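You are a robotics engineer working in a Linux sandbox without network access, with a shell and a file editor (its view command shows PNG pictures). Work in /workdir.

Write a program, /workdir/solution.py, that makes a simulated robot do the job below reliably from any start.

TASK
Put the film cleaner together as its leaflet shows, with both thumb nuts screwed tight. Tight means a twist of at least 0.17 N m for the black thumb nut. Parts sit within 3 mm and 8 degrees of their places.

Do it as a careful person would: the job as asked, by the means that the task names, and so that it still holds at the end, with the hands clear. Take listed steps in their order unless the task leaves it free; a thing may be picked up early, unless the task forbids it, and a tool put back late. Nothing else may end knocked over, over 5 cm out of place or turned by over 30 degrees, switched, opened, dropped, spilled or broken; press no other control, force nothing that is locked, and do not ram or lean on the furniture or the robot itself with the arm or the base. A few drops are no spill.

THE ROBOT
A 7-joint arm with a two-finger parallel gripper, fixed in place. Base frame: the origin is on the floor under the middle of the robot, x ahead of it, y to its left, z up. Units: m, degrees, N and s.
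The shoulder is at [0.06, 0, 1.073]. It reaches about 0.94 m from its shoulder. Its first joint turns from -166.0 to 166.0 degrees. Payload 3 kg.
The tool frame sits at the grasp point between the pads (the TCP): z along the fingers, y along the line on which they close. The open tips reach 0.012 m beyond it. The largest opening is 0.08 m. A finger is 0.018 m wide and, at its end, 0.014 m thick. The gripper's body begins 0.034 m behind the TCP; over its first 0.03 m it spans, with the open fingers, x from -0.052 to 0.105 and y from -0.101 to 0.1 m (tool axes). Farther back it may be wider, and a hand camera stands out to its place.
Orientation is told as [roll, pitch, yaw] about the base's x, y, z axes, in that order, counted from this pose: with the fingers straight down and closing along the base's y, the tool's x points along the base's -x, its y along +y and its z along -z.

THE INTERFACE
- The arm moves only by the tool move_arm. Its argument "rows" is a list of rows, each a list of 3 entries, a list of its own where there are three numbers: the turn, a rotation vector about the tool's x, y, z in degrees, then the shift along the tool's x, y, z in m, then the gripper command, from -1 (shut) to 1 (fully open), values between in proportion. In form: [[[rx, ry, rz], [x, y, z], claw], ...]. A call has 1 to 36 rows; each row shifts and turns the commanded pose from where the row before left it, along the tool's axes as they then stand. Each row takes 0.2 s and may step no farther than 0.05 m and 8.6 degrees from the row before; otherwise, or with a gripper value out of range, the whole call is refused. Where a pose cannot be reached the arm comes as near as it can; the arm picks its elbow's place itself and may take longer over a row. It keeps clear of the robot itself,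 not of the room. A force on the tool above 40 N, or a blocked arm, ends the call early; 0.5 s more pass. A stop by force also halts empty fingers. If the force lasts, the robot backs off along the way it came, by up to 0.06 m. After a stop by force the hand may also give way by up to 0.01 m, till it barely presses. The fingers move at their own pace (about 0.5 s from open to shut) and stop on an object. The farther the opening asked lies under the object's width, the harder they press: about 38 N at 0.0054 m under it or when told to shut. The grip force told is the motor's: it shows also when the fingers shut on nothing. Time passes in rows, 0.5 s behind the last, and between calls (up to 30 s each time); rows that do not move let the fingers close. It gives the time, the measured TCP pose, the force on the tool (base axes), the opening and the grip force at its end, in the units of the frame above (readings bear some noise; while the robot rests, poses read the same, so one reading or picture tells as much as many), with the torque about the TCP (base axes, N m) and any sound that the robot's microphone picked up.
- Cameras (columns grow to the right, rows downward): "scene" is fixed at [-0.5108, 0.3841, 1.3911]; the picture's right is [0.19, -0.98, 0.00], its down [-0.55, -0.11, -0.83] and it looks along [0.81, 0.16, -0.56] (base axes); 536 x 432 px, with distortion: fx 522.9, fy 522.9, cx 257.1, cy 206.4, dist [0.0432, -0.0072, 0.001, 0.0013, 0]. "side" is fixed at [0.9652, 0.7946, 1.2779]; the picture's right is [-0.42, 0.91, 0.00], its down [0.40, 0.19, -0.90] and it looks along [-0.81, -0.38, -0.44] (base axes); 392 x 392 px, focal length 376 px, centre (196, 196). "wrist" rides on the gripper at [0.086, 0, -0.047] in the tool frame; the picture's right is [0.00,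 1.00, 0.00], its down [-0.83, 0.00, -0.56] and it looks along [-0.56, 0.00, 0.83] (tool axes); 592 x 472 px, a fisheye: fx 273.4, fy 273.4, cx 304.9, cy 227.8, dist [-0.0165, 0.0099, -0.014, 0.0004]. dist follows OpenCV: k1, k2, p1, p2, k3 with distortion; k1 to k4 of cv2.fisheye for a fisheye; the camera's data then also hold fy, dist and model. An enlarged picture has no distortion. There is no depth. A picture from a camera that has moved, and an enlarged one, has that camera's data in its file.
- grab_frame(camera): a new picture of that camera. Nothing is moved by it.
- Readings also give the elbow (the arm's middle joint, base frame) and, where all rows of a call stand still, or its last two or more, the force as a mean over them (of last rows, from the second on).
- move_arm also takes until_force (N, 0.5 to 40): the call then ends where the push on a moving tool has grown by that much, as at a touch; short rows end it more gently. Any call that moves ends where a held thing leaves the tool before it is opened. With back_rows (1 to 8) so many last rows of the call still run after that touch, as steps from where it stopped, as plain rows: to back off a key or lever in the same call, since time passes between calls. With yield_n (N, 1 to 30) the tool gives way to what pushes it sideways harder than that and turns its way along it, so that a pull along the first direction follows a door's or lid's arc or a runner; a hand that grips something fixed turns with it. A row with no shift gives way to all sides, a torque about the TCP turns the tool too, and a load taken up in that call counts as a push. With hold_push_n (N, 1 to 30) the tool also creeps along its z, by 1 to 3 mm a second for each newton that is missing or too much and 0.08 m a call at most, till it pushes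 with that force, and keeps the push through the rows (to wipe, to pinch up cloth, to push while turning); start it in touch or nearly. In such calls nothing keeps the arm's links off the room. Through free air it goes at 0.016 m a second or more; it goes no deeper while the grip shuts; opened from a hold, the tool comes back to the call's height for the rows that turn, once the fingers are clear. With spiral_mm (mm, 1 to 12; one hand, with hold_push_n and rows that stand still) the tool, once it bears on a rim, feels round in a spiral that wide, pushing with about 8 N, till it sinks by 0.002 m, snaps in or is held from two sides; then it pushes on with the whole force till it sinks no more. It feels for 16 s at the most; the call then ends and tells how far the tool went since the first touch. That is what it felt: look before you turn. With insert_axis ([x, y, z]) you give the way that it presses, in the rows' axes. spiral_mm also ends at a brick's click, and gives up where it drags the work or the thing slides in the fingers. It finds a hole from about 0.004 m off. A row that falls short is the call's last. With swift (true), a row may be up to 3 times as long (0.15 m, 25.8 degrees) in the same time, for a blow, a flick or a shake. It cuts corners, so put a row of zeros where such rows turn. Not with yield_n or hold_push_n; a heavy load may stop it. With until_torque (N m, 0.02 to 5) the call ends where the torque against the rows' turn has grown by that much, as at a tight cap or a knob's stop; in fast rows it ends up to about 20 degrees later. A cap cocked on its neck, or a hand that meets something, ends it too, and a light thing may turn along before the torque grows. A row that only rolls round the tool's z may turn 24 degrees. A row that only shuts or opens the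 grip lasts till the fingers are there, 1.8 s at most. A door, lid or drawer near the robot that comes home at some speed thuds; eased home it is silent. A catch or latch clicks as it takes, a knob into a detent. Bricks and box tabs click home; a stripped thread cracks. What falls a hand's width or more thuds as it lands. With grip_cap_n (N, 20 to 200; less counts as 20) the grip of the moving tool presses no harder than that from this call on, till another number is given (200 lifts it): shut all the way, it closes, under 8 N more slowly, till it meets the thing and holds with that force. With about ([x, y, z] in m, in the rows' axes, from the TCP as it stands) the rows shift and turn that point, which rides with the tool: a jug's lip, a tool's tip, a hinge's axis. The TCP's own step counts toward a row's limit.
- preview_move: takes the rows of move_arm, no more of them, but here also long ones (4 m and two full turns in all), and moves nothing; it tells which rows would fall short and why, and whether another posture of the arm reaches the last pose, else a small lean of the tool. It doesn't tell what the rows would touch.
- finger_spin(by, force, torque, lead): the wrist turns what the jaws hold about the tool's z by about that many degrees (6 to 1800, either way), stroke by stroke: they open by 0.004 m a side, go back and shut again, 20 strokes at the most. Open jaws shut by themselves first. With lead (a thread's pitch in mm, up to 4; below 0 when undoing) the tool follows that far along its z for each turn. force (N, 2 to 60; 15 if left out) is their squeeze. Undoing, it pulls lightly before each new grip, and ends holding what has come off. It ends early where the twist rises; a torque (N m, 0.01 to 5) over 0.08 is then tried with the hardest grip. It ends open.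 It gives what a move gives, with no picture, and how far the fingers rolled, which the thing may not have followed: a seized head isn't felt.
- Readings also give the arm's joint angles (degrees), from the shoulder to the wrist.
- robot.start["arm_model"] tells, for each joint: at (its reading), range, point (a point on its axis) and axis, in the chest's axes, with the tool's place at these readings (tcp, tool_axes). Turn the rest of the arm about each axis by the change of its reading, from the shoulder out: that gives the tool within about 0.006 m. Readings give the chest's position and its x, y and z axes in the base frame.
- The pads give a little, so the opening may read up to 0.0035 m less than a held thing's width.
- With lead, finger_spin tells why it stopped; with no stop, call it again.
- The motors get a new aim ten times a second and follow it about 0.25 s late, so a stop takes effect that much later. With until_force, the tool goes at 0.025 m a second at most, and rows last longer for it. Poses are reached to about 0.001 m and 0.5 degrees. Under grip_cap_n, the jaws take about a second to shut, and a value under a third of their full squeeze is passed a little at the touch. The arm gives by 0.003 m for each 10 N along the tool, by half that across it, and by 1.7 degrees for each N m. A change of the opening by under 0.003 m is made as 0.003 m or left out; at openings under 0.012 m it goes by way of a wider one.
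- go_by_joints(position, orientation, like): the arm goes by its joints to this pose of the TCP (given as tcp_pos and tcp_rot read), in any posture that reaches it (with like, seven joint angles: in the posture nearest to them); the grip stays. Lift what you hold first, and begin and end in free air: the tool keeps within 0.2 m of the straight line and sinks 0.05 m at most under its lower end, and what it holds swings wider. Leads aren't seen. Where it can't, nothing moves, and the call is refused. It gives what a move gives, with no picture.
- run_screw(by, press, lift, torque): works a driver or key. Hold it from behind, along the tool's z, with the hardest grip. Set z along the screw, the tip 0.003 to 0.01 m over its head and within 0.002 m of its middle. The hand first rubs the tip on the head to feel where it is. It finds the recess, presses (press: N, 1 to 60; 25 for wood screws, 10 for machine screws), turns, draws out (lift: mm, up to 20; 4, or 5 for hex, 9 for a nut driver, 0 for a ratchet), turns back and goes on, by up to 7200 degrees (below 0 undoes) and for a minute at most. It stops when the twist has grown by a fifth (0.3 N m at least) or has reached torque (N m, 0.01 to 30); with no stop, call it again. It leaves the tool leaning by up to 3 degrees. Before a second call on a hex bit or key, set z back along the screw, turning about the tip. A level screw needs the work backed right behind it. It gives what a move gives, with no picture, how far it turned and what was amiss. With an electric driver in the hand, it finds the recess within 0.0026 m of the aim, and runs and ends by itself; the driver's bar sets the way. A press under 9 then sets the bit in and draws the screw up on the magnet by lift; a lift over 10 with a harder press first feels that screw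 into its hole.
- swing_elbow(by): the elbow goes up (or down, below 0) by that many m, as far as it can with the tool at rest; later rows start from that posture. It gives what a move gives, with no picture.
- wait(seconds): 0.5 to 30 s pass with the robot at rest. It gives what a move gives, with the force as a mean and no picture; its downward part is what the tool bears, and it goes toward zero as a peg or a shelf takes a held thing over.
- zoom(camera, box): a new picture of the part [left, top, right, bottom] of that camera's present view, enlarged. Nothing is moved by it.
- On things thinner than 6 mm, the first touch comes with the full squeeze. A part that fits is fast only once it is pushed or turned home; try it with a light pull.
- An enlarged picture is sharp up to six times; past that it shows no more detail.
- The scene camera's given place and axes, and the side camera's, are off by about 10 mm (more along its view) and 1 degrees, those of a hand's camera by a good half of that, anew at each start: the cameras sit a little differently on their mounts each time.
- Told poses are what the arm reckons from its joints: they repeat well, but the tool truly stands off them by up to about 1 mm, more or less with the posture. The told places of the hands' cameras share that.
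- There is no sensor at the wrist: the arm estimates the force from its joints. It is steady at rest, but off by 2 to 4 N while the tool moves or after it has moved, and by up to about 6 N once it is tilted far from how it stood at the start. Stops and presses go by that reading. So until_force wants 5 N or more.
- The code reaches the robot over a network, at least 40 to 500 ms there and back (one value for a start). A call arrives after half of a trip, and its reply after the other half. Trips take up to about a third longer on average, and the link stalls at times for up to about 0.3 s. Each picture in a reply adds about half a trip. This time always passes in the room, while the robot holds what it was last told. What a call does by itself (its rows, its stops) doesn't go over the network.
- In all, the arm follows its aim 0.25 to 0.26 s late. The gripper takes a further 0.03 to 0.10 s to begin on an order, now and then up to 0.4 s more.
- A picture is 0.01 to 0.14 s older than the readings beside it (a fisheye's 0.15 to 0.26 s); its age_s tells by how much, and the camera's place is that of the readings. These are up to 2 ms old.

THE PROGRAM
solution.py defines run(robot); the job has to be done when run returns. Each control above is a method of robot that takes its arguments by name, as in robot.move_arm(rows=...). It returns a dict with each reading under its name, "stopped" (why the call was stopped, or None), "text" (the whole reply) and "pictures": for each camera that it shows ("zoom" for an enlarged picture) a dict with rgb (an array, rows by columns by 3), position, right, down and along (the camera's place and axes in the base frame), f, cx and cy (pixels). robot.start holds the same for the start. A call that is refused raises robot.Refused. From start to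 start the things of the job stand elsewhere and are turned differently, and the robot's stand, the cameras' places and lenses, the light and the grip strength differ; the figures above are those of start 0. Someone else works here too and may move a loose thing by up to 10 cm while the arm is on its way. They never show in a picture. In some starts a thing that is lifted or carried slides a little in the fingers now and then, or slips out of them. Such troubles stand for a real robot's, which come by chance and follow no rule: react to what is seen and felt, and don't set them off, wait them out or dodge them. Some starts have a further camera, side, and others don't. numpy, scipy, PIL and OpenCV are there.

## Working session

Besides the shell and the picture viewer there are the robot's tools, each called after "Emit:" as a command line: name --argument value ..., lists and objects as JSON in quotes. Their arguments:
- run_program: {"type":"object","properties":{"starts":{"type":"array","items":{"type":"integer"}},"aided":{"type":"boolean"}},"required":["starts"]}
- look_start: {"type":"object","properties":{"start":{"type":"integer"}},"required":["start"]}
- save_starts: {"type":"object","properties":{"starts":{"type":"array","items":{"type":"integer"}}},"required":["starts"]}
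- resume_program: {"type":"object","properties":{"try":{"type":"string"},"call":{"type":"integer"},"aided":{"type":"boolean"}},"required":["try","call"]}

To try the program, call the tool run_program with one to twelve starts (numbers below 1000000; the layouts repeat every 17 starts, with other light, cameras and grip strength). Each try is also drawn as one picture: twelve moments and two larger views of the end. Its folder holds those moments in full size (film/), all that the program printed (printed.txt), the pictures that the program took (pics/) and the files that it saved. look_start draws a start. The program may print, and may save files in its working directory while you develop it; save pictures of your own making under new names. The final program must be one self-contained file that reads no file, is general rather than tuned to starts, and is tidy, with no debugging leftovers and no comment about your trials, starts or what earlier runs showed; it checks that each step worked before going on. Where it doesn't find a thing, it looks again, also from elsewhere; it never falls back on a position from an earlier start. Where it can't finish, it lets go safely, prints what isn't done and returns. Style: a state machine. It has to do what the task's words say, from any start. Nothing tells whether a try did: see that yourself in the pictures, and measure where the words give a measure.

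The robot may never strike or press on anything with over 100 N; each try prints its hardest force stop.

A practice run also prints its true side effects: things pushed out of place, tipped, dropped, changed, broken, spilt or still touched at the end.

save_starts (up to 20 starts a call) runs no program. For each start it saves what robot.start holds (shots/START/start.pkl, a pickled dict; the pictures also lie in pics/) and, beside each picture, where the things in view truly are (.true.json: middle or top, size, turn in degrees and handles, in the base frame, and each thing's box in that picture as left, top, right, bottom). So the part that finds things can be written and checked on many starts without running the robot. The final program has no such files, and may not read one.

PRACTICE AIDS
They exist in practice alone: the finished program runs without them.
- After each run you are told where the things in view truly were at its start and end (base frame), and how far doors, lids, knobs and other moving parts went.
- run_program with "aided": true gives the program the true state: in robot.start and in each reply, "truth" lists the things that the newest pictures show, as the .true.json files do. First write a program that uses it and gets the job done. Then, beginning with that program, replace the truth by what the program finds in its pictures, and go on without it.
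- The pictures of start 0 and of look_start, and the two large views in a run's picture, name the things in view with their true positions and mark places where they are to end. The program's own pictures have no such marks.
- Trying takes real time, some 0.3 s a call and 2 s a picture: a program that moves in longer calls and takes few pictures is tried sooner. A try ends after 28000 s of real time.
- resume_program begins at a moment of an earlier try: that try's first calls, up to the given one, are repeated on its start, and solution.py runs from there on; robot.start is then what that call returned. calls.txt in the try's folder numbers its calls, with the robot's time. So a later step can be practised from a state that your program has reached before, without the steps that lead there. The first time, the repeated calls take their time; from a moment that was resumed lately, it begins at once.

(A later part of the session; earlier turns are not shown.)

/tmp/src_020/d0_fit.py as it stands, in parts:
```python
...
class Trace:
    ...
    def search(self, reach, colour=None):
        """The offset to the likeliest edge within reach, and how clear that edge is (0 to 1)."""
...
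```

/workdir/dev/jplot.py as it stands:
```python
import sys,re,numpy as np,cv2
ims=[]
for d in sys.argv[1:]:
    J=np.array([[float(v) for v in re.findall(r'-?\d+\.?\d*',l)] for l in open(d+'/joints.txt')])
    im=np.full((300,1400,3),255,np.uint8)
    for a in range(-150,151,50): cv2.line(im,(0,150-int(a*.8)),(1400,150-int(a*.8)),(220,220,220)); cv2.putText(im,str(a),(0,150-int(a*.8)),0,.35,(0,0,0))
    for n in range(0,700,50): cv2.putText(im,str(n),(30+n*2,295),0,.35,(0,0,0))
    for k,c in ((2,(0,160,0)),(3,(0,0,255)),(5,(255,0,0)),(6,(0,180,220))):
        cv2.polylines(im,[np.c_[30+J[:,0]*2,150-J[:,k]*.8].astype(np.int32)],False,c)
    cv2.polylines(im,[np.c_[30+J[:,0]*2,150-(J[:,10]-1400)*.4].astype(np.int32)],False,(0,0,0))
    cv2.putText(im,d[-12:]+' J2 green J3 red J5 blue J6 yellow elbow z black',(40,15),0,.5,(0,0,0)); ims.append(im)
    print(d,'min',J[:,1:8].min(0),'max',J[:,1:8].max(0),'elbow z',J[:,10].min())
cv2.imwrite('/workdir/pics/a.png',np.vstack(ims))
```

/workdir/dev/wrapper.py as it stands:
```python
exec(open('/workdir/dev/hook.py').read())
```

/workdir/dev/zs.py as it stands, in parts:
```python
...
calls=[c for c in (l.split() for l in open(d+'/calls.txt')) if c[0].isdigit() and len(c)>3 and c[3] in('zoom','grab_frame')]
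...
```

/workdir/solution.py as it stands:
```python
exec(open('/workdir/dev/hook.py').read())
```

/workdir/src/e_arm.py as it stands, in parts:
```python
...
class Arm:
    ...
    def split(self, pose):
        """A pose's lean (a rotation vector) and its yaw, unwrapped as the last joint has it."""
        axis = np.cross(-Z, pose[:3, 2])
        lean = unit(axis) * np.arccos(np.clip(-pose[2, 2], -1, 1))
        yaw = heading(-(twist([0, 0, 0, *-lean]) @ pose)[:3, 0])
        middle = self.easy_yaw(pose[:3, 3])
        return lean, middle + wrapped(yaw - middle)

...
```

```bash
cd /workdir && for d in runs/023_start*; do echo $d; python3 - $d <<'E'
import sys,re
d=sys.argv[1]
J={int(l.split()[0]):l.strip() for l in open(d+'/joints.txt')}
for l in open(d+'/log.txt'):
    if 'START_THREAD' in l:
        n=int(l[1:4])
        for k in range(n,n+4): print('  ',J.get(k))
        print()
E
done
```

```text
runs/023_start36
   302 move_arm [-70.9  10.8  19.4 133.7  -5.0  35.8 -47.8] elbow [ 130.1 -119.1 1369.0] tcp [ 386.0 -404.2  901.5] [ 0.1 -0.8  0.0]
   303 move_arm [-70.3  10.5  18.8 134.3  -4.3  34.7 -48.6] elbow [ 130.1 -117.9 1369.0] tcp [ 386.0 -403.8  901.4] [-0.3 -1.4  0.3]
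   304 move_arm [ -81.3   11.6   29.7  134.1   -8.6   34.5 -165.7] elbow [ 120.9 -126.1 1368.0] tcp [ 387.9 -404.9  902.1] [ -1.0   1.4 120.5]
   305 move_arm [-47.1  10.2  -3.8 134.1   2.7  34.7  81.6] elbow [ 148.9 -104.1 1369.0] tcp [ 388.4 -403.4  900.7] [   1.1    0.7 -134.7]

   357 move_arm [-39.9  19.2 -29.3 123.6  14.4  40.3 -49.2] elbow [ 166.1 -141.0 1348.1] tcp [ 262.4 -528.1  900.5] [ -0.1  -0.1 -29.8]
   358 move_arm [-40.1  19.0 -29.2 124.0  14.4  39.6 -48.1] elbow [ 164.9 -141.0 1347.9] tcp [ 262.4 -528.1  900.1] [ -0.4  -0.4 -30.9]
   359 move_arm [ -55.7   18.5  -14.8  122.6    6.7   37.5 -140.1] elbow [ 142.0 -157.0 1346.9] tcp [ 252.9 -546.4  900.6] [-1.1  1.9 65.1]
   360 move_arm [-17.1  31.7 -55.1 120.1  37.4  44.1  94.5] elbow [ 237.1 -124.9 1317.1] tcp [ 254.6 -550.0  898.5] [  2.5   1.0 170.3]

runs/023_start38
   473 move_arm [ 69.6   2.4  14.1 144.1  -3.0  33.6 -48.9] elbow [  74.0   95.2 1385.0] tcp [111.3 461.1 903.5] [ -0.6   0.9 135.1]
   474 move_arm [ 69.2   2.7  14.5 144.5  -2.8  32.6 -49.4] elbow [  74.0   96.0 1385.0] tcp [110.9 460.7 900.5] [ -0.7   0.5 135.3]
   475 move_arm [  62.0    3.1   21.4  144.6   -3.0   31.9 -169.4] elbow [  77.9   97.1 1384.0] tcp [112.1 461.3 898.6] [   0.4    0.7 -104.7]
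   476 move_arm [ 67.3   3.2  16.3 144.3  -2.7  32.9  84.9] elbow [  76.1   98.1 1384.2] tcp [110.6 459.8 897.8] [-0.3 -0.5  0.9]

   530 move_arm [ 38.1  10.7  25.3 134.5  -8.7  35.9 -35.1] elbow [ 142.0  109.0 1370.2] tcp [287.4 461.0 900.5] [ -0.5   0.2 105.1]
   531 move_arm [ 38.0  10.6  25.4 134.6  -8.7  35.8 -35.0] elbow [ 142.0  109.0 1370.2] tcp [287.4 460.9 900.5] [ -0.6   0.1 105.1]
   532 move_arm [  21.7   13.2   41.3  134.5  -15.8   36.0 -150.1] elbow [ 162.9  100.0 1367.1] tcp [288.7 460.5 898.8] [   0.4    0.7 -134.8]
   533 move_arm [ 50.9  10.3  12.8 134.4  -4.9  35.9  96.6] elbow [ 131.1  116.9 1370.1] tcp [286.8 460.6 898.0] [ -0.2  -0.6 -29.1]

runs/023_start39
   381 move_arm [ 88.0  24.3 -10.9 112.6   5.4  43.9 -45.8] elbow [  83.0  203.0 1328.1] tcp [192.5 599.8 899.4] [ -0.3   0.7 120.0]
   382 move_arm [ 87.5  24.2 -10.3 112.7   5.2  43.8 -45.7] elbow [  84.0  203.0 1328.0] tcp [192.5 599.8 899.4] [ -0.3   0.5 119.9]
   383 move_arm [  64.8   24.8   13.4  112.4   -9.0   43.8 -156.1] elbow [ 130.0  194.0 1326.0] tcp [193.9 600.9 898.4] [   0.6    0.2 -120.4]
   384 move_arm [ 97.1  25.6 -20.4 112.3  12.1  44.6  84.3] elbow [  63.0  208.1 1324.3] tcp [190.7 600.1 897.7] [ -0.4  -0.3 -14.5]

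   472 move_arm [ 34.4  14.5  27.0 129.0  -8.7  38.4 -52.0] elbow [ 163.0  116.1 1361.2] tcp [316.6 475.5 903.9] [  0.6  -0.9 119.5]
   473 move_arm [ 34.3  14.7  26.9 129.3  -9.2  37.5 -51.8] elbow [ 163.9  115.9 1360.1] tcp [316.9 474.8 900.5] [  0.3  -1.1 119.5]
   474 move_arm [  14.6   19.7   46.4  128.7  -21.0   38.9 -163.5] elbow [ 200.0   97.8 1350.9] tcp [317.9 475.5 898.3] [  -1.1    0.4 -120.7]
   475 move_arm [ 50.5  13.7  10.8 129.5  -2.5  36.8  78.2] elbow [ 146.1  128.0 1361.1] tcp [316.4 474.9 897.8] [  0.5   0.9 -15.1]

runs/023_start41
   297 move_arm [ 67.3   9.8  22.1 135.3  -5.8  35.3 -41.3] elbow [  80.9  130.9 1371.1] tcp [ 61.4 511.0 900.9] [  0.0  -0.5 135.1]
   298 move_arm [ 67.1   9.7  22.3 135.6  -5.6  34.8 -41.0] elbow [  80.9  130.9 1372.3] tcp [ 61.4 510.9 900.9] [ -0.2  -0.8 134.6]
   299 move_arm [  50.6   11.8   38.4  135.5  -12.0   35.1 -155.6] elbow [ 101.9  130.9 1368.9] tcp [ 61.9 510.8 899.1] [  -0.6    0.6 -106.3]
   300 move_arm [ 75.7   9.6  13.7 135.6  -3.2  34.6  91.9] elbow [  73.9  132.1 1371.1] tcp [ 61.9 510.6 898.5] [ 0.6  0.4 -0.1]

   521 move_arm [ 47.5  15.0  23.3 128.2 -10.2  39.1 -26.9] elbow [ 141.1  135.9 1358.9] tcp [237.9 511.5 900.2] [ -0.1   0.8 105.0]
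   522 move_arm [ 46.9  14.8  23.8 128.7 -10.3  38.2 -25.4] elbow [ 141.0  134.9 1359.1] tcp [237.9 511.4 900.1] [ -0.4   0.2 103.6]
   523 move_arm [  27.6   18.7   42.9  128.4  -20.7   39.2 -139.4] elbow [ 174.0  122.9 1353.0] tcp [239.2 511.8 899.4] [   0.2    0.5 -135.4]
   524 move_arm [ 61.3  13.9   9.5 128.8  -3.8  37.7 103.5] elbow [ 121.9  142.1 1360.0] tcp [236.6 511.5 898.5] [ -0.2  -0.1 -29.9]

runs/023_start44
   335 move_arm [ 87.9  15.8   1.9 124.7  -1.5  40.1 -43.9] elbow [  62.9  165.1 1355.1] tcp [ 62.0 559.8 903.1] [  0.0   0.7 134.8]
   336 move_arm [ 85.3  16.0   4.5 124.4  -1.5  40.4 -44.1] elbow [  67.1  166.0 1354.0] tcp [ 62.1 559.8 903.1] [  0.7   0.3 134.9]
   337 move_arm [  65.1   17.9   24.8  124.2  -10.9   40.8 -157.3] elbow [  99.1  167.0 1350.9] tcp [ 61.5 560.3 900.8] [  -0.1   -0.8 -105.4]
   338 move_arm [ 93.3  16.3  -3.6 124.5   2.4  39.7  87.2] elbow [  55.0  168.1 1353.1] tcp [ 61.8 560.3 900.1] [-0.5  0.5  0.8]

   392 move_arm [ 65.6  20.4   7.2 118.4  -4.0  41.5 -29.8] elbow [ 127.9  174.9 1341.1] tcp [236.9 562.5 899.6] [  0.0   0.2 105.1]
   393 move_arm [ 64.5  20.8   8.3 117.9  -4.7  42.3 -28.4] elbow [ 130.1  175.0 1339.9] tcp [236.9 562.5 899.5] [  0.1   0.7 104.2]
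   394 move_arm [  43.5   23.2   29.8  118.1  -16.9   43.3 -141.1] elbow [ 170.0  161.0 1335.1] tcp [237.6 560.4 898.9] [   0.4   -0.4 -135.1]
   395 move_arm [ 77.9  20.6  -5.6 118.2   2.8  42.3 100.0] elbow [ 106.9  182.0 1340.0] tcp [237.7 560.1 898.0] [ -0.8  -0.3 -29.5]

runs/023_start47
   429 move_arm [ 68.3  11.0 -19.7 133.3   5.5  37.0 -45.1] elbow [ 136.0  117.1 1367.9] tcp [404.5 386.5 900.5] [ 0.1  0.7 89.6]
   430 move_arm [ 68.0  10.9 -19.4 133.6   5.5  36.4 -44.9] elbow [ 136.0  115.9 1369.1] tcp [404.4 386.4 900.4] [-0.2  0.3 89.4]
   431 move_arm [  50.7   10.5   -2.4  133.8    0.3   35.3 -161.0] elbow [ 149.9  105.1 1369.0] tcp [405.3 387.5 898.7] [   0.1    0.4 -150.9]
   432 move_arm [ 71.4  11.5 -22.8 133.5   7.3  36.1  88.4] elbow [ 134.0  119.9 1367.0] tcp [404.7 386.8 897.8] [ -0.1  -0.2 -45.2]

   517 move_arm [  7.4  14.1  21.7 129.2  -8.5  38.4 -24.7] elbow [ 206.0   50.0 1361.0] tcp [529.1 262.8 900.3] [ 0.2  0.5 59.9]
   518 move_arm [  7.3  13.9  21.7 129.7  -8.4  37.5 -24.9] elbow [ 205.0   49.2 1360.8] tcp [529.0 262.7 900.2] [ 0.0 -0.1 60.0]
   519 move_arm [  -9.7   16.8   38.6  129.6  -17.0   38.1 -138.7] elbow [ 219.0   24.9 1357.1] tcp [528.8 262.5 898.5] [ -0.1   0.3 179.8]
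   520 move_arm [ 25.5  13.3   3.6 129.7  -1.1  37.3 104.8] elbow [ 196.0   70.9 1361.9] tcp [528.8 262.6 898.0] [ -0.2   0.1 -74.9]
```

View /workdir/runs/023_start36/film/09_867s.png

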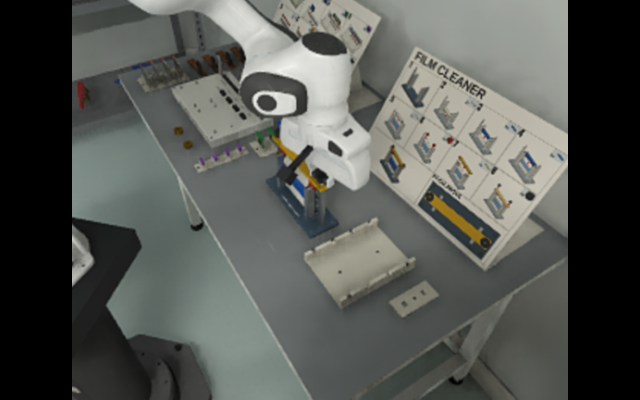

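```bash
cd /workdir && cat runs/023_start36/printed.txt | tail; sed -n 180,190p runs/023_start36/log.txt | cut -c1-300; cat dev/zs.py; ls runs/023_start36/pics | tail -30 | tr '\n' ' '; for d in runs/02[0-3]_start*; do [ -f $d/log.txt ] && python3 - $d <<'E'
import sys,re
d=sys.argv[1]
T={int(l.split()[0]):float(l.split()[1]) for l in open(d+'/calls.txt') if l.split()[0].isdigit()}
L=open(d+'/log.txt').read().split('\n')
for i,l in enumerate(L):
    if 'START_THREAD' in l:
        n=int(l[1:4]); print(d,n,round(T.get(n+1,0)-T[n],1),L[i-1][10:45],'|',L[i+1][50:140])
E
done
```

```text
tighten: the arm stopped: stopped in row 12: the force on the tool passed its limit at 47 N (the readings are from after the stop); the commanded pose is now the measured one
The film cleaner is put together, and both thumb nuts are tight.
[352   840] SEAT 8
[354   844]   held 0.95 moved [ 0.3 -0.7  0.4] rot [-0.1 -0.2 -0.0] gap 0.0221 38.4 ERR [ 0.8 -0.2  1.1] dyaw -1.1 ttilt 0
[354   844]   frame 0.88 [ 0.5  0.0 -0.0] rot [-0.0  0.0  0.0]
[357   850]    > move_arm {'until_force': 5} stopped in row 5: the force on the tool changed by as much as was asked; the commanded pose now lies on the row's line, as far along as the tool got None  F [2.1, 1.4, 2.2] gap 0.0216 tcp [ 88.1  -0.0 159.8]
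[357   850]   lowered, 0.8 above; err [ 0.0 -0.1  0.8] [-0.0 -0.3 -0.1] F [-2.5  0.5  2.2] [ 88.1   0.0 159.1] z[   0.3   -0.2 -100.0] cam -75
[357   850] START_THREAD 8
[359   870]    > move_arm {'hold_push_n': 5, 'about': [8.35636285338448e-05, -0.00036538785288448006, 0.0]} stopped in row 15: the force on the tool passed its limit at 47 N (the readings are from after the stop); the commanded pose is now the measured one None  F [-4.5, -12.1, -0.5] gap 0.0 tcp [10
[362   882] TIGHTEN 8
[364   888]    > move_arm {} stopped in row 12: the force on the tool passed its limit at 47 N (the readings are from after the stop); the commanded pose is now the measured one None  F [-3.2, -1.1, 1.9] gap 0.0356 tcp [106.2 -28.2 161.1]
[364   888]   !! Setback('the arm stopped: stopped in row 12: the force on the tool passed its limit at 47 N (the readings are from after the stop); the commanded pose is now the measured one')
[364   888] RECOVER 8
# montage of zooms of a run between two times: zs.py RUN t0 t1 [cols] [size]
import sys,glob,os,cv2,numpy as np
d=sys.argv[1]; t0,t1=map(float,sys.argv[2:4]); n=int(sys.argv[4]) if len(sys.argv)>4 else 7; S=int(sys.argv[5]) if len(sys.argv)>5 else 220
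calls=[c for c in (l.split() for l in open(d+'/calls.txt')) if c[0].isdigit() and len(c)>3 and c[3] in('zoom','grab_frame')]
fs=[f for f in sorted(glob.glob(d+'/pics/*.png'),key=lambda f:int(os.path.basename(f).split('_')[0])) if not os.path.basename(f).startswith('000')]
ims=[]
for c,f in zip(calls,fs):
    if c[3]=='zoom' and t0<=float(c[1])<=t1:
        im=cv2.resize(cv2.imread(f),(S,S),interpolation=cv2.INTER_AREA); cv2.putText(im,f'{c[0]} {float(c[1]):.0f}s',(3,14),0,.5,(0,255,255)); ims.append(im)
W=np.zeros((S*((len(ims)+n-1)//n),S*n,3),np.uint8)
for j,i in enumerate(ims): W[j//n*S:j//n*S+S,j%n*S:j%n*S+S]=i
cv2.imwrite('/workdir/pics/a.png',W)
383_wrist.json 383_wrist.png 386_wrist.json 386_wrist.png 388_zoom.json 388_zoom.png 390_zoom.json 390_zoom.png 394_zoom.json 394_zoom.png 396_zoom.json 396_zoom.png 400_zoom.json 400_zoom.png 403_zoom.json 403_zoom.png 421_zoom.json 421_zoom.png 423_zoom.json 423_zoom.png 451_zoom.json 451_zoom.png 453_zoom.json 453_zoom.png 455_zoom.json 455_zoom.png 457_zoom.json 457_zoom.png 460_zoom.json 460_zoom.png runs/021_start21 391 7.4 ]   lowered, 5.4 above; err [0.4 0. | al_mm': 2} stopped in row 6: it sank and bears again, or is held from two sides; the comma
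runs/021_start21 447 5.2 ]   lowered, 5.6 above; err [-0.1   | al_mm': 2} stopped in row 6: it sank and bears again, or is held from two sides; the comma
runs/021_start30 392 4.7 ]   lowered, 4.4 above; err [-0.2 - | al_mm': 2} stopped in row 6: it sank and bears again, or is held from two sides; the comma
runs/021_start30 482 4.5 ]   lowered, 1.2 above; err [ 0.6 - | al_mm': 2} stopped in row 6: it sank and bears again, or is held from two sides; the comma
runs/023_start36 302 8.9 ]   lowered, 1.3 above; err [ 0.7 - | al_mm': 2} stopped in row 6: it sank and bears again, or is held from two sides; the comma
runs/023_start36 357 17.3 ]   lowered, 0.8 above; err [ 0.0 - | t': [8.35636285338448e-05, -0.00036538785288448006, 0.0]} stopped in row 15: the force on 
runs/023_start38 473 5.7 ]   lowered, 3.8 above; err [-0.1   | al_mm': 2} stopped in row 6: it sank and bears again, or is held from two sides; the comma
runs/023_start38 530 5.0 ]   lowered, 0.7 above; err [0.1 0. | al_mm': 2} stopped in row 6: it sank and bears again, or is held from two sides; the comma
runs/023_start39 381 4.7 ]   lowered, 1.4 above; err [0.4 0. | al_mm': 2} stopped in row 6: it sank and bears again, or is held from two sides; the comma
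runs/023_start39 472 5.8 ]   lowered, 4.9 above; err [0.4 0. | al_mm': 2} stopped in row 6: it sank and bears again, or is held from two sides; the comma
runs/023_start41 297 3.6 ]   lowered, 0.5 above; err [-0.3 - | al_mm': 2} stopped in row 6: it sank and bears again, or is held from two sides; the comma
runs/023_start41 521 17.0 ]   lowered, 0.7 above; err [-0.1   | 
runs/023_start44 335 17.3 ]   lowered, 1.1 above; err [ 0.4 - | 
runs/023_start44 392 17.2 ]   lowered, 1.4 above; err [-0.1   | 
runs/023_start47 429 3.5 ]   lowered, 1.5 above; err [ 0.3 - | al_mm': 2} stopped in row 6: it sank and bears again, or is held from two sides; the comma
runs/023_start47 517 5.6 ]   lowered, 1.0 above; err [ 0.3 - | al_mm': 2} stopped in row 6: it sank and bears again, or is held from two sides; the comma
```

```bash
cd /workdir && for d in runs/01[89]_start* runs/02[0-3]_start*; do [ -f $d/log.txt ] && python3 - $d <<'E'
import sys,re
d=sys.argv[1]
L=open(d+'/log.txt').read().split('\n')
g=[float(m.group(1)) for l in L for m in [re.search(r'held .* gap [\d.]+ ([\d.]+)',l)] if m]
out=[];cur=[]
for l in L:
    if 'finger_spin' in l:
        m=re.search(r"\} (.*?) None ([\d.-]*) F",l)
        cur.append(('T' if 'twist' in l else '')+(m.group(2) if m else '?'))
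    elif cur and 'CHECK_SEAT' in l: out.append(' '.join(cur[-4:])+f' (n={len(cur)})'); cur=[]
print(d[5:],'grip',max(g) if g else None,' || '.join(out))
E
done
```

```text
018_start0 grip 38.7 332.0 360.0 T282.0 T2.0 (n=7) || 360.0 360.0 T174.0 T2.0 (n=7)
018_start2 grip 22.6 360.0 360.0 T125.0 T1.0 (n=7) || 360.0 360.0 T125.0 T2.0 (n=7)
018_start3 grip 34.3 360.0 360.0 T83.0 T1.0 (n=7)
018_start4 grip 36.5 
018_start5 grip 30.5 360.0 360.0 T84.0 T94.0 (n=7) || 360.0 360.0 T102.0 T1.0 (n=7)
018_start6 grip 38.6 360.0 360.0 T83.0 120.0 (n=7) || 360.0 360.0 T143.0 T1.0 (n=7)
018_start8 grip 43.6 360.0 360.0 T116.0 T1.0 (n=7) || 360.0 360.0 T122.0 T1.0 (n=7)
018_start9 grip 42.4 360.0 360.0 T102.0 T11.0 (n=7)
019_start10 grip 41.9 
019_start11 grip 37.2 360.0 360.0 T100.0 120.0 (n=7) || 360.0 360.0 T100.0 120.0 (n=7)
019_start12 grip 27.4 360.0 360.0 T83.0 120.0 (n=7) || 360.0 360.0 T83.0 120.0 (n=7)
019_start13 grip 44.3 360.0 360.0 T83.0 T1.0 (n=7) || 360.0 360.0 T116.0 T1.0 (n=7)
019_start14 grip 44.5 360.0 360.0 T117.0 120.0 (n=7) || 360.0 360.0 T117.0 T1.0 (n=7)
019_start15 grip 32.6 360.0 360.0 T318.0 T2.0 (n=7) || 360.0 360.0 T222.0 120.0 (n=7)
019_start16 grip 35.9 360.0 360.0 T83.0 T1.0 (n=7) || 360.0 360.0 T116.0 T63.0 (n=7)
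019_start4 grip 36.8 360.0 360.0 T106.0 120.0 (n=7) || 360.0 360.0 T116.0 T1.0 (n=7)
021_start21 grip 38.5 360.0 360.0 T102.0 T1.0 (n=7) || 360.0 360.0 T82.0 T1.0 (n=7)
021_start30 grip 25.7 360.0 360.0 T82.0 T1.0 (n=7) || 360.0 360.0 T111.0 120.0 (n=7)
023_start36 grip 38.7 360.0 360.0 T124.0 T1.0 (n=7) || 360.0 360.0 T45.0 120.0 (n=8)
023_start38 grip 28.5 360.0 360.0 T117.0 T51.0 (n=7) || 360.0 360.0 T83.0 120.0 (n=7)
023_start39 grip 24.7 360.0 360.0 T121.0 T2.0 (n=7) || 360.0 360.0 T103.0 T21.0 (n=7)
023_start41 grip 45.5 360.0 360.0 T117.0 120.0 (n=7) || 360.0 360.0 T117.0 T57.0 (n=7)
023_start44 grip 42.6 360.0 360.0 T117.0 T1.0 (n=7) || 360.0 360.0 T117.0 T1.0 (n=7)
023_start47 grip 21.4 360.0 360.0 T117.0 T2.0 (n=7) || 360.0 360.0 T121.0 T1.0 (n=7)
```

```bash
cd /workdir && python3 dev/jplot.py runs/023_start38 runs/023_start47 runs/023_start41 runs/023_start44 runs/023_start39 runs/023_start36; grep -c go_by_joints runs/023_start*/log.txt
```

```text
runs/023_start38 min [ -19.6  -41.9  -93.6   31.8  -87.7   -3.1 -209.5] max [122.1  88.5  67.2 172.1 114.2  90.  107.7] elbow z 1008.0
runs/023_start47 min [ -70.6  -45.   -47.8   28.9  -55.1  -25.5 -179. ] max [ 71.4  86.5 121.3 167.3  46.  105.2 107.2] elbow z 1011.9
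runs/023_start41 min [   2.6  -33.4  -28.1   41.4  -44.1  -16.  -191. ] max [ 94.   75.5  88.5 168.   90.9  93.2 113.1] elbow z 1075.0
runs/023_start44 min [  28.2  -16.4  -29.3   48.3  -59.7    8.9 -192. ] max [107.4  63.5  59.6 161.1  25.1 103.5 100. ] elbow z 1145.0
runs/023_start39 min [  14.6  -40.   -74.1   46.6  -73.7  -11.6 -184.2] max [109.5  68.7  48.1 165.4 112.  103.3 114.7] elbow z 1113.2
runs/023_start36 min [-109.2  -24.7  -66.5   55.1  -49.3    4.5 -208.7] max [  5.2  68.6  40.3 156.4 117.9  89.2 119.1] elbow z 1111.9
runs/023_start36/log.txt:2
runs/023_start38/log.txt:5
runs/023_start39/log.txt:2
runs/023_start41/log.txt:3
runs/023_start44/log.txt:0
runs/023_start47/log.txt:2
```

View /workdir/pics/a.png

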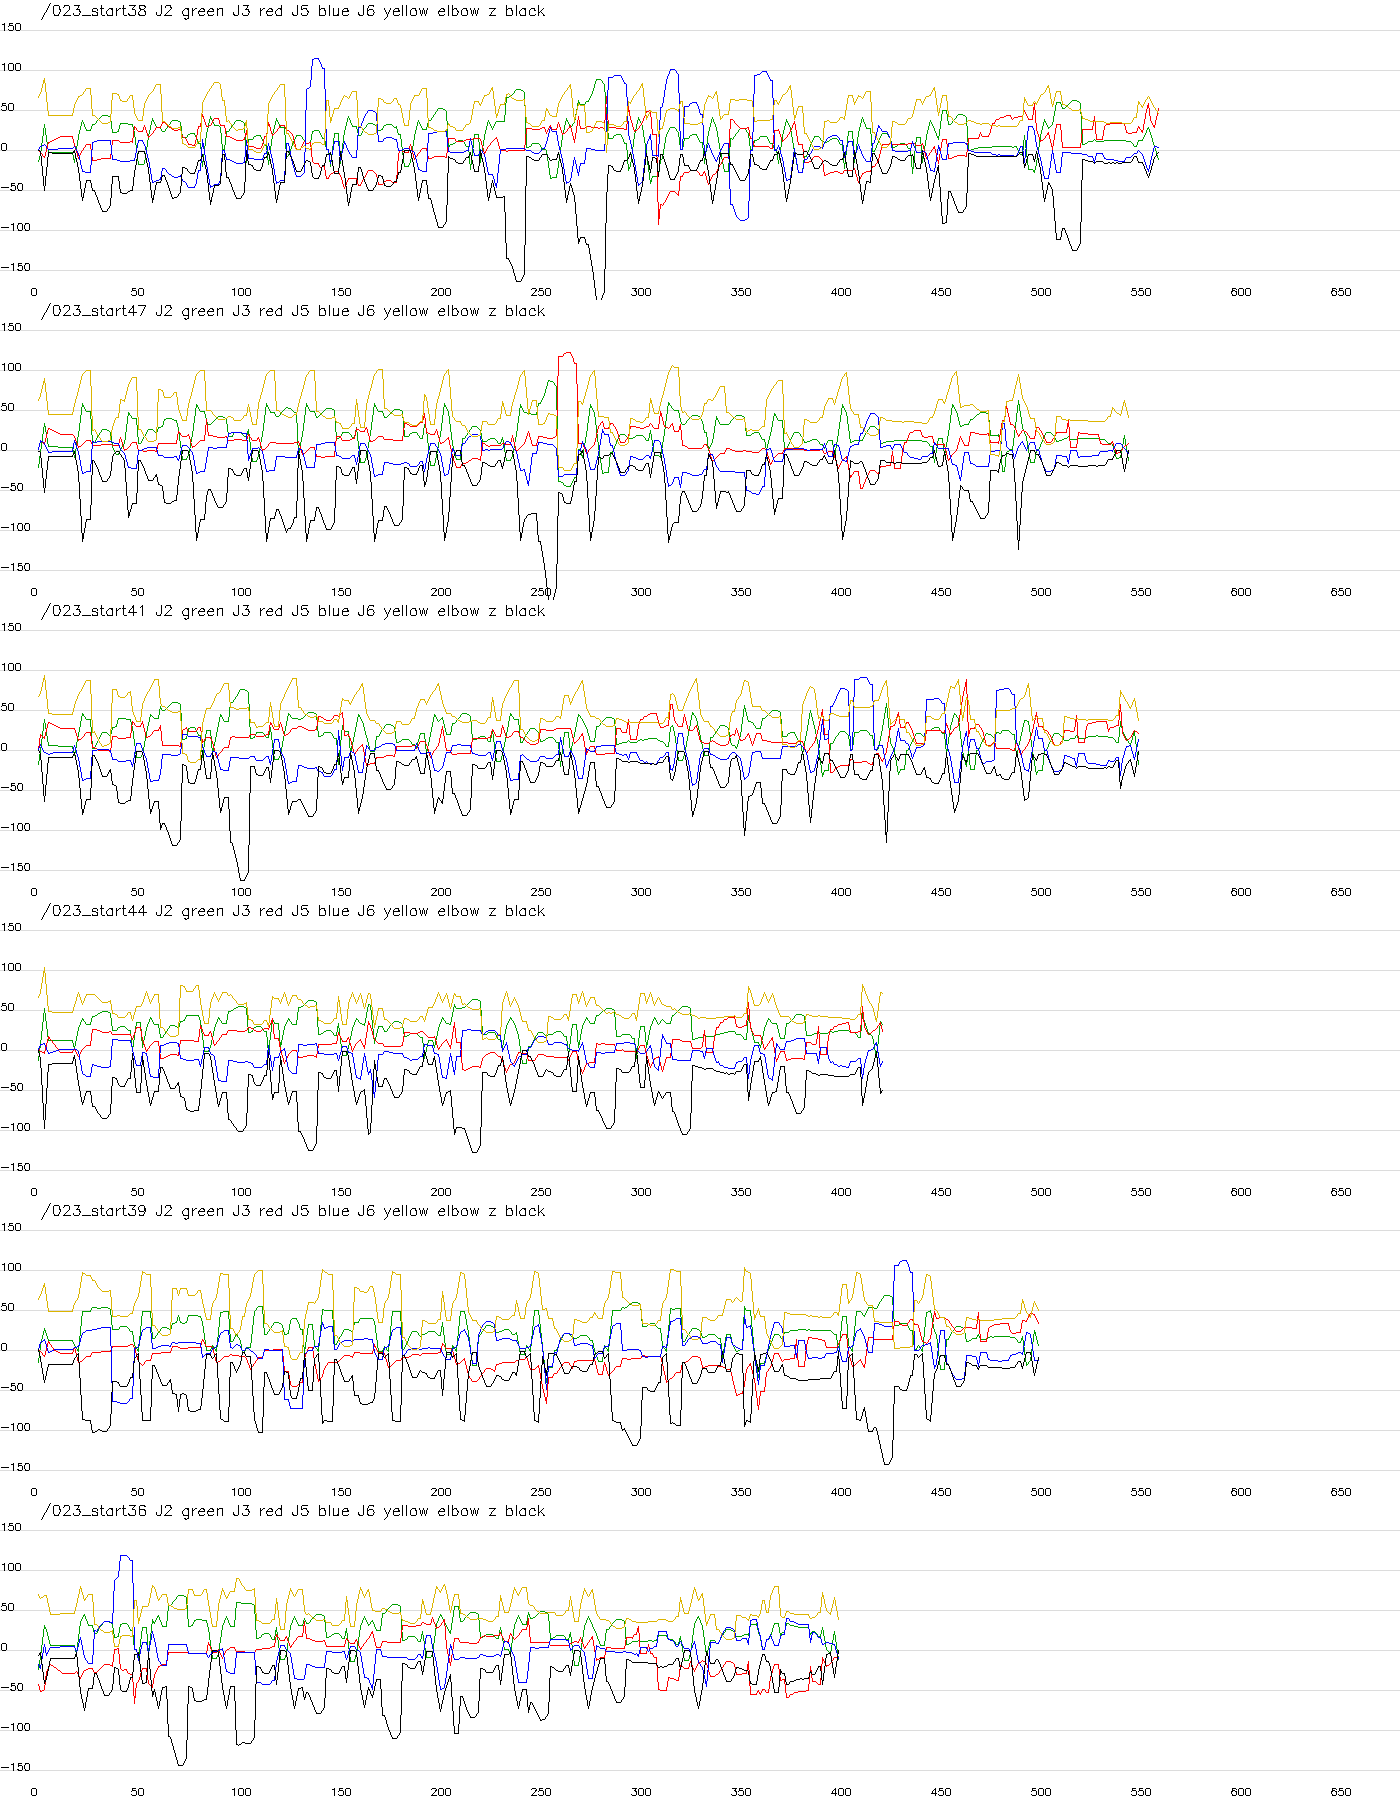

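```bash
cd /workdir && grep -n "finger_spin" runs/023_start41/log.txt | cut -c1-30,70-190 | head -9; cat > dev/x_nut.py <<'E'
import numpy as np
def run(robot):
    def nut():
        r=robot.grab_frame(camera='wrist')
        c=[t for t in r['truth'] if 'nut' in t['name'] and t['centre'][2]>0.87]
        c.sort(key=lambda t:np.linalg.norm(np.array(t['centre'])-tcp))
        return (np.round(np.array(c[0]['centre'])*1000,1),c[0]['yaw'],c[0]['tilt']) if c else None
    def show(tag,r,pic=False):
        print(tag,'tcp',np.round(np.array(r['tcp_pos'])*1000,1),r['tcp_rot'],'F',r['wrist_force'],'Tz',r['torque'][2],'gap',r['finger_gap'],r['grip_force'],(r['stopped'] or '')[:50],r.get('fingers rolled',''),r.get('sound',''),nut() if pic else '')
    tcp=np.array(robot.start['tcp_pos'])
    show('start',robot.start,True)
    Z=[0.0,0.0,0.0]
    if tcp[1]<0:
        for k in range(8):
            r=robot.move_arm(rows=[[[0,0,-7.5],Z,-1.0]]*2,hold_push_n=5); show(f'back {k}',r,True)
            if r['stopped']: break
        return
    for k in range(3):
        r=robot.finger_spin(by=120,force=20,torque=0.30,lead=1.0); show('spin',r,True)
    print(r['text'][:900])
    r=robot.move_arm(rows=[[[0,0,-8],Z,-0.1]]*8); show('rewound',r,True)
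    r=robot.move_arm(rows=[[Z,Z,-1.0]],grip_cap_n=200); r=robot.move_arm(rows=[[Z,Z,-1.0]]*3); show('shut',r,True)
    for k in range(10):
        r=robot.move_arm(rows=[[[0,0,1.5],Z,-1.0]]+[[Z,Z,-1.0]]*2); show(f'fwd {k}',r,k%2==1)
    for k in range(20):
        r=robot.move_arm(rows=[[[0,0,-2.0],Z,-1.0]]+[[Z,Z,-1.0]]*2); show(f'rev {k}',r,k%2==1)
E
cp dev/x_nut.py solution.py
```

```text
156:[305   567]    > finger_sp.24, 'lead': 1.0} None None 360.0 F [0.8, 0.3, 1.0] gap 0.0349 tcp [-88.8  -1.1 153.2]
157:[307   595]    > finger_sp.24, 'lead': 1.0} None None 360.0 F [0.6, -0.4, 1.9] gap 0.0349 tcp [-88.8  -1.1 153.4]
158:[309   624]    > finger_sp.24, 'lead': 1.0} None None 360.0 F [-0.3, 0.1, 2.3] gap 0.0349 tcp [-89.4  -0.4 154.2]
159:[310   652]    > finger_sp.24, 'lead': 1.0} None None 360.0 F [-0.4, -0.1, 1.4] gap 0.0349 tcp [-89.1  -0.8 153.0]
160:[312   681]    > finger_sp.24, 'lead': 1.0} None None 360.0 F [0.9, 0.8, 1.9] gap 0.0349 tcp [-89.1  -1.0 153.8]
161:[314   698]    > finger_sp.24, 'lead': 1.0} the twist at the wrist rose to the torque asked for None 117.0 F [-0.1, -0.4, 1.3] gap 0.0353 tcp [-89.
162:[315   714]    > finger_sp.3, 'lead': 1.0} None None 120.0 F [0.4, 0.5, 1.3] gap 0.0353 tcp [-89.9  -0.9 154.6]
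267:[529  1142]    > finger_sp.24, 'lead': 1.0} None None 360.0 F [-1.4, 0.3, 0.8] gap 0.036 tcp [ 86.8  -0.5 152.7]
268:[531  1171]    > finger_sp.24, 'lead': 1.0} None None 360.0 F [0.1, 0.4, 1.8] gap 0.0349 tcp [ 86.8  -0.7 153.3]
```

Emit:
resume_program --try "023_start41" --call 314 --aided true

```text
start 41: the program ran to its end; ended at 820 s after 57 calls; force stops 0; side effects: fc nut0 is still touched; picture: runs/024_start41/film.png
truly, at the start (base frame, m): white adhesive roll middle [0.336, 0.31, 0.753], turned 21.0 degrees; blue tacky roll middle [0.439, 0.69, 0.751], turned 7.0 degrees; blue tacky roll middle [0.43, 0.631, 0.751], turned 4.0 degrees; white adhesive roll middle [0.023, 0.614, 0.753], turned -75.0 degrees; red pressure block middle [0.13, 0.657, 0.752], turned 39.0 degrees; red pressure block middle [0.423, 0.393, 0.752], turned 168.0 degrees; yellow bridge middle [0.269, 0.459, 0.744], turned 85.0 degrees; black thumb nut middle [0.487, 0.448, 0.747], turned -36.0 degrees; black thumb nut middle [0.341, 0.425, 0.747], turned 178.0 degrees
truly, at the end (base frame, m): white adhesive roll middle [0.15, 0.51, 0.77], turned -180.0 degrees; blue tacky roll middle [0.15, 0.51, 0.816], turned 0.0 degrees; blue tacky roll middle [0.151, 0.51, 0.794], turned 0.0 degrees; white adhesive roll middle [0.15, 0.51, 0.84], turned 0.0 degrees; red pressure block middle [0.212, 0.509, 0.856], turned -180.0 degrees; red pressure block middle [0.088, 0.511, 0.856], turned -179.0 degrees; yellow bridge middle [0.151, 0.51, 0.873], turned -180.0 degrees; black thumb nut middle [0.062, 0.51, 0.885], turned 109.0 degrees; black thumb nut middle [0.341, 0.425, 0.747], turned 178.0 degrees; green driver card middle [-0.072,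 0.521, 0.766], turned 0.0 degrees; green driver card middle [-0.072, 0.555, 0.766], turned 0.0 degrees; blue pattern card middle [-0.072, 0.589, 0.766], turned 0.0 degrees; purple blade fuse middle [-0.085, 0.466, 0.755], turned 0.0 degrees; green driver card middle [-0.072, 0.623, 0.766], turned 0.0 degrees; purple blade fuse middle [-0.085, 0.432, 0.755], turned 0.0 degrees; purple blade fuse middle [-0.085, 0.398, 0.755], turned 0.0 degrees
tcp [ 61.3 509.8 893.9] [0.6, -0.8, 50.0] F [-0.3, 0.0, 1.0] Tz 0.43 gap 0.0216 45.3    
fwd 9 tcp [ 61.3 509.8 893.9] [0.6, -0.9, 48.4] F [0.2, -0.1, 1.9] Tz 0.43 gap 0.0216 44.0    (array([ 62., 510., 885.]), 74.0, 0)
rev 0 tcp [ 61.3 509.8 893.9] [0.8, -0.8, 49.8] F [-0.5, 2.0, 1.1] Tz 0.16 gap 0.0216 45.1    
rev 1 tcp [ 61.4 509.9 893.9] [0.6, -0.8, 51.6] F [0.1, 1.0, 0.9] Tz -0.19 gap 0.0216 44.8    (array([ 62., 510., 885.]), 74.0, 0)
rev 2 tcp [ 61.5 509.9 893.9] [0.6, -0.8, 53.3] F [1.4, 0.1, 0.4] Tz -0.2 gap 0.0216 45.3    
rev 3 tcp [ 61.5 509.8 893.9] [0.7, -0.9, 55.5] F [0.1, 0.1, 0.7] Tz -0.29 gap 0.0216 45.0    (array([ 62., 510., 885.]), 77.0, 0)
rev 4 tcp [ 61.5 509.8 893.9] [0.6, -0.9, 57.3] F [1.3, -0.7, 1.5] Tz -0.24 gap 0.0216 44.6    
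rev 5 tcp [ 61.5 509.8 893.9] [0.5, -0.9, 59.5] F [1.6, 0.5, 0.8] Tz -0.18 gap 0.0216 45.0    (array([ 62., 510., 885.]), 80.0, 0)
rev 6 tcp [ 61.6 509.8 893.9] [0.5, -0.9, 61.2] F [0.9, 0.4, 0.5] Tz -0.18 gap 0.0216 44.7    
rev 7 tcp [ 61.6 509.8 893.9] [0.4, -1.0, 63.4] F [3.9, 2.6, 1.0] Tz -0.1 gap 0.0216 44.7    (array([ 62., 510., 885.]), 84.0, 0)
rev 8 tcp [ 61.6 509.7 893.9] [0.3, -1.1, 65.3] F [3.2, 1.8, 1.3] Tz -0.23 gap 0.0216 44.9    
rev 9 tcp [ 61.6 509.7 893.9] [0.3, -1.1, 67.3] F [3.9, 1.2, 0.7] Tz -0.24 gap 0.0216 44.8    (array([ 62., 510., 885.]), 88.0, 0)
rev 10 tcp [ 61.7 509.7 893.9] [0.4, -1.2, 69.4] F [5.0, -0.4, 0.7] Tz -0.15 gap 0.0216 45.1    
rev 11 tcp [ 61.7 509.7 893.9] [0.3, -1.2, 71.4] F [4.3, -1.3, 1.5] Tz -0.05 gap 0.0216 45.0    (array([ 62., 510., 885.]), 92.0, 0)
rev 12 tcp [ 61.7 509.7 893.9] [0.2, -1.1, 73.5] F [4.2, -0.5, 2.0] Tz -0.09 gap 0.0216 45.0    
rev 13 tcp [ 61.8 509.7 893.9] [0.1, -1.1, 75.5] F [4.4, -0.8, 0.9] Tz -0.11 gap 0.0216 44.8    (array([ 62., 510., 885.]), 96.0, 0)
rev 14 tcp [ 61.8 509.7 893.9] [0.1, -1.1, 77.5] F [4.2, -1.5, 2.9] Tz -0.16 gap 0.0216 44.4    
rev 15 tcp [ 61.8 509.7 893.9] [0.0, -1.0, 79.8] F [4.1, -1.0, 2.7] Tz -0.13 gap 0.0216 45.3    (array([ 62., 510., 885.]), 101.0, 0)
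rev 16 tcp [ 61.9 509.7 893.9] [0.2, -1.3, 81.7] F [4.3, -0.5, 2.0] Tz -0.08 gap 0.0216 45.3    
rev 17 tcp [ 61.9 509.7 893.9] [0.1, -1.3, 83.6] F [4.7, -0.3, 1.4] Tz 0.03 gap 0.0216 44.5    (array([ 62., 510., 885.]), 105.0, 0)
rev 18 tcp [ 61.9 509.7 893.9] [0.0, -1.2, 85.9] F [3.9, -0.3, 1.5] Tz -0.05 gap 0.0216 45.3    
rev 19 tcp [ 61.8 509.7 893.7] [-0.1, -1.2, 87.9] F [2.6, 0.7, 1.6] Tz 0.06 gap 0.0216 44.8    (array([ 62., 510., 885.]), 109.0, 0)
```

Emit:
resume_program --try "023_start36" --call 358 --aided true

```text
start 36: the program ran to its end; ended at 878 s after 15 calls; force stops 1, the hardest at 48 N; side effects: fc nut1 is still touched; picture: runs/025_start36/film.png
truly, at the start (base frame, m): white adhesive roll middle [0.118, -0.555, 0.756], turned 144.0 degrees; blue tacky roll middle [0.223, -0.773, 0.751], turned 50.0 degrees; blue tacky roll middle [0.357, -0.583, 0.752], turned -38.0 degrees; white adhesive roll middle [0.422, -0.525, 0.761], turned -58.0 degrees; red pressure block middle [0.307, -0.691, 0.752], turned -16.0 degrees; red pressure block middle [0.041, -0.668, 0.752], turned 67.0 degrees; yellow bridge middle [0.424, -0.498, 0.744], turned -109.0 degrees; black thumb nut middle [-0.001, -0.596, 0.747], turned -33.0 degrees; black thumb nut middle [0.108, -0.447, 0.747], turned -47.0 degrees; green driver card middle [0.49, -0.317, 0.766], turned -135.0 degrees; green driver card middle [0.514, -0.341, 0.766], turned -135.0 degrees; purple blade fuse middle [0.46, -0.269, 0.755], turned -135.0 degrees; purple blade fuse middle [0.436, -0.245, 0.755], turned -135.0 degrees; purple blade fuse middle [0.412, -0.221, 0.755], turned -135.0 degrees; blue pattern card middle [0.538, -0.365, 0.766], turned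 -135.0 degrees; purple blade fuse middle [0.388, -0.197, 0.755], turned -135.0 degrees
truly, at the end (base frame, m): white adhesive roll middle [0.326, -0.467, 0.77], turned -135.0 degrees; blue tacky roll middle [0.324, -0.467, 0.794], turned 45.0 degrees; blue tacky roll middle [0.326, -0.467, 0.816], turned 45.0 degrees; white adhesive roll middle [0.325, -0.466, 0.84], turned -135.0 degrees; red pressure block middle [0.368, -0.423, 0.856], turned 45.0 degrees; red pressure block middle [0.281, -0.511, 0.856], turned 45.0 degrees; yellow bridge middle [0.325, -0.466, 0.873], turned -135.0 degrees; black thumb nut middle [0.388, -0.404, 0.885], turned 56.0 degrees; black thumb nut middle [0.263, -0.529, 0.891], turned -128.0 degrees; film cleaner leaflet middle [0.44, -0.785, 0.873], turned -132.0 degrees; green driver card middle [0.49, -0.317, 0.766], turned -135.0 degrees; green driver card middle [0.514, -0.341, 0.766], turned -135.0 degrees; blue pattern card middle [0.538, -0.365, 0.766], turned -135.0 degrees; green driver card middle [0.562, -0.389, 0.766], turned -135.0 degrees; purple blade fuse middle [0.46, -0.269, 0.755], turned -135.0 degrees; purple blade fuse middle [0.436, -0.245, 0.755], turned -135.0 degrees
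start tcp [ 262.2 -528.   899.9] [-0.4, -0.4, -30.9] F [14.2, -1.2, 6.9] Tz 0.04 gap 0.0216 37.5    (array([ 263., -529.,  891.]), -98.0, 0)
back 0 tcp [ 261.2 -528.1  900.2] [-0.4, -0.2, -18.2] F [11.5, 0.7, 6.9] Tz -0.46 gap 0.0221 37.8    (array([ 263., -529.,  891.]), -92.0, 0)
back 1 tcp [ 258.  -528.3  900. ] [-0.4, -0.2, -2.8] F [5.1, 0.5, 3.4] Tz -0.34 gap 0.0232 38.0    (array([ 263., -529.,  891.]), -92.0, 0)
back 2 tcp [ 256.2 -530.7  900.1] [-0.5, 0.2, 12.5] F [-0.7, -8.0, 2.2] Tz -0.24 gap 0.0219 37.6    (array([ 263., -529.,  891.]), -92.0, 0)
back 3 tcp [ 256.1 -532.1  899.9] [-0.4, 0.2, 26.6] F [1.7, -10.8, 4.0] Tz -0.65 gap 0.0216 38.3    (array([ 263., -529.,  891.]), -92.0, 0)
back 4 tcp [ 255.1 -535.9  899.9] [-0.8, 0.4, 41.8] F [0.1, -22.8, 3.1] Tz -0.26 gap 0.0211 38.0    (array([ 263., -529.,  891.]), -92.0, 0)
back 5 tcp [ 255.7 -539.8  900.1] [-0.8, 1.0, 56.2] F [2.7, -33.8, 1.3] Tz -0.73 gap 0.0194 37.6    (array([ 263., -529.,  891.]), -92.0, 0)
back 6 tcp [ 252.1 -546.   900.6] [-1.2, 1.8, 64.2] F [-5.8, -13.6, -1.4] Tz -0.09 gap 0.0 28.8 stopped in row 2: the force on the tool passed its   (array([ 263., -529.,  891.]), -128.0, 0)
```

```bash
cd /workdir && cp dev/wrapper.py solution.py && head -40 runs/024_start41/printed.txt | cut -c1-700
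```

```text
start tcp [ 62.  510.8 894.3] [0.3, -1.4, 64.9] F [-0.1, -0.4, 1.3] Tz 0.05 gap 0.0353 0.1 the twist at the wrist rose to the torque asked fo 117.0  (array([ 62., 510., 885.]), 90.0, 0)
spin tcp [ 61.3 510.7 894.1] [1.4, -0.1, 5.3] F [1.0, 0.3, 1.8] Tz 0.09 gap 0.0353 0.2  120.0  (array([ 62., 510., 885.]), 90.0, 0)
spin tcp [ 61.1 510.8 893.9] [0.9, 0.3, -2.4] F [0.3, -0.7, 1.4] Tz 0.02 gap 0.0364 0.1  120.0  (array([ 62., 510., 885.]), 87.0, 0)
spin tcp [ 61.4 509.6 894.3] [1.2, 0.4, -1.3] F [1.1, 0.2, 1.5] Tz 0.02 gap 0.0374 0.1  120.0  (array([ 62., 510., 885.]), 87.0, 0)
t: 776.9
tcp_pos: [0.0614, 0.5096, 0.8943]
tcp_rot: [1.2, 0.4, -1.3]
wrist_force: [1.1, 0.2, 1.5]
mean force: [0.91, 0.7, 1.61]
torque: [-0.12, -0.05, 0.02]
finger_gap: 0.0374
grip_force: 0.1
joint angles: [60.9, 10.9, 28.2, 136.2, -8.6, 33.3, 97.2]
elbow: [0.0901, 0.134, 1.37]
chest position: [-0.0, -0.0001, 1.0729]
chest axes: [[1.0, 0.0, 0.0], [0.0, 1.0, 0.0], [0.0, 0.0, 1.0]]
fingers rolled: 120.0
strokes: 3
rewound tcp [ 60.9 510.1 894. ] [1.0, -1.0, 63.1] F [0.3, 0.6, 2.2] Tz 0.05 gap 0.0374 0.0    (array([ 62., 510., 885.]), 87.0, 0)
shut tcp [ 61.6 509.6 894. ] [0.8, -0.9, 63.1] F [3.0, 0.2, 2.4] Tz 0.13 gap 0.0216 44.9    (array([ 62., 510., 885.]), 87.0, 0)
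fwd 0 tcp [ 61.5 509.7 893.9] [0.6, -1.0, 61.9] F [0.7, 0.4, 2.5] Tz 0.4 gap 0.0216 45.3    
fwd 1 tcp [ 61.5 509.7 893.9] [0.6, -1.0, 60.3] F [0.1, 3.4, 2.3] Tz 0.32 gap 0.0216 45.3    (array([ 62., 510., 885.]), 84.0, 0)
fwd 2 tcp [ 61.5 509.7 893.9] [0.5, -1.0, 59.1] F [0.3, 1.7, 2.8] Tz 0.37 gap 0.0216 44.8    
fwd 3 tcp [ 61.5 509.7 893.9] [0.7, -0.6, 57.4] F [-0.7, 1.1, 1.6] Tz 0.35 gap 0.0216 44.9    (array([ 62., 510., 885.]), 82.0, 0)
fwd 4 tcp [ 61.4 509.7 893.9] [0.7, -0.9, 56.0] F [-0.1, -0.3, 3.1] Tz 0.37 gap 0.0216 44.7    
fwd 5 tcp [ 61.4 509.7 893.9] [0.5, -0.9, 54.5] F [0.4, -1.4, 3.1] Tz 0.28 gap 0.0216 44.7    (array([ 62., 510., 885.]), 79.0, 0)
fwd 6 tcp [ 61.4 509.8 893.9] [0.7, -0.6, 53.0] F [0.8, -1.8, 2.8] Tz 0.35 gap 0.0216 44.9    
fwd 7 tcp [ 61.4 509.7 893.9] [0.7, -0.8, 51.5] F [0.3, 2.3, 1.6] Tz 0.48 gap 0.0216 45.1    (array([ 62., 510., 885.]), 77.0, 0)
fwd 8 tcp [ 61.3 509.8 893.9] [0.6, -0.8, 50.0] F [-0.3, 0.0, 1.0] Tz 0.43 gap 0.0216 45.3    
fwd 9 tcp [ 61.3 509.8 893.9] [0.6, -0.9, 48.4] F [0.2, -0.1, 1.9] Tz 0.43 gap 0.0216 44.0    (array([ 62., 510., 885.]), 74.0, 0)
rev 0 tcp [ 61.3 509.8 893.9] [0.8, -0.8, 49.8] F [-0.5, 2.0, 1.1] Tz 0.16 gap 0.0216 45.1    
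rev 1 tcp [ 61.4 509.9 893.9] [0.6, -0.8, 51.6] F [0.1, 1.0, 0.9] Tz -0.19 gap 0.0216 44.8    (array([ 62., 510., 885.]), 74.0, 0)
rev 2 tcp [ 61.5 509.9 893.9] [0.6, -0.8, 53.3] F [1.4, 0.1, 0.4] Tz -0.2 gap 0.0216 45.3    
rev 3 tcp [ 61.5 509.8 893.9] [0.7, -0.9, 55.5] F [0.1, 0.1, 0.7] Tz -0.29 gap 0.0216 45.0    (array([ 62., 510., 885.]), 77.0, 0)
rev 4 tcp [ 61.5 509.8 893.9] [0.6, -0.9, 57.3] F [1.3, -0.7, 1.5] Tz -0.24 gap 0.0216 44.6    
rev 5 tcp [ 61.5 509.8 893.9] [0.5, -0.9, 59.5] F [1.6, 0.5, 0.8] Tz -0.18 gap 0.0216 45.0    (array([ 62., 510., 885.]), 80.0, 0)
rev 6 tcp [ 61.6 509.8 893.9] [0.5, -0.9, 61.2] F [0.9, 0.4, 0.5] Tz -0.18 gap 0.0216 44.7    
rev 7 tcp [ 61.6 509.8 893.9] [0.4, -1.0, 63.4] F [3.9, 2.6, 1.0] Tz -0.1 gap 0.0216 44.7    (array([ 62., 510., 885.]), 84.0, 0)
rev 8 tcp [ 61.6 509.7 893.9] [0.3, -1.1, 65.3] F [3.2, 1.8, 1.3] Tz -0.23 gap 0.0216 44.9    
rev 9 tcp [ 61.6 509.7 893.9] [0.3, -1.1, 67.3] F [3.9, 1.2, 0.7] Tz -0.24 gap 0.0216 44.8    (array([ 62., 510., 885.]), 88.0, 0)
```

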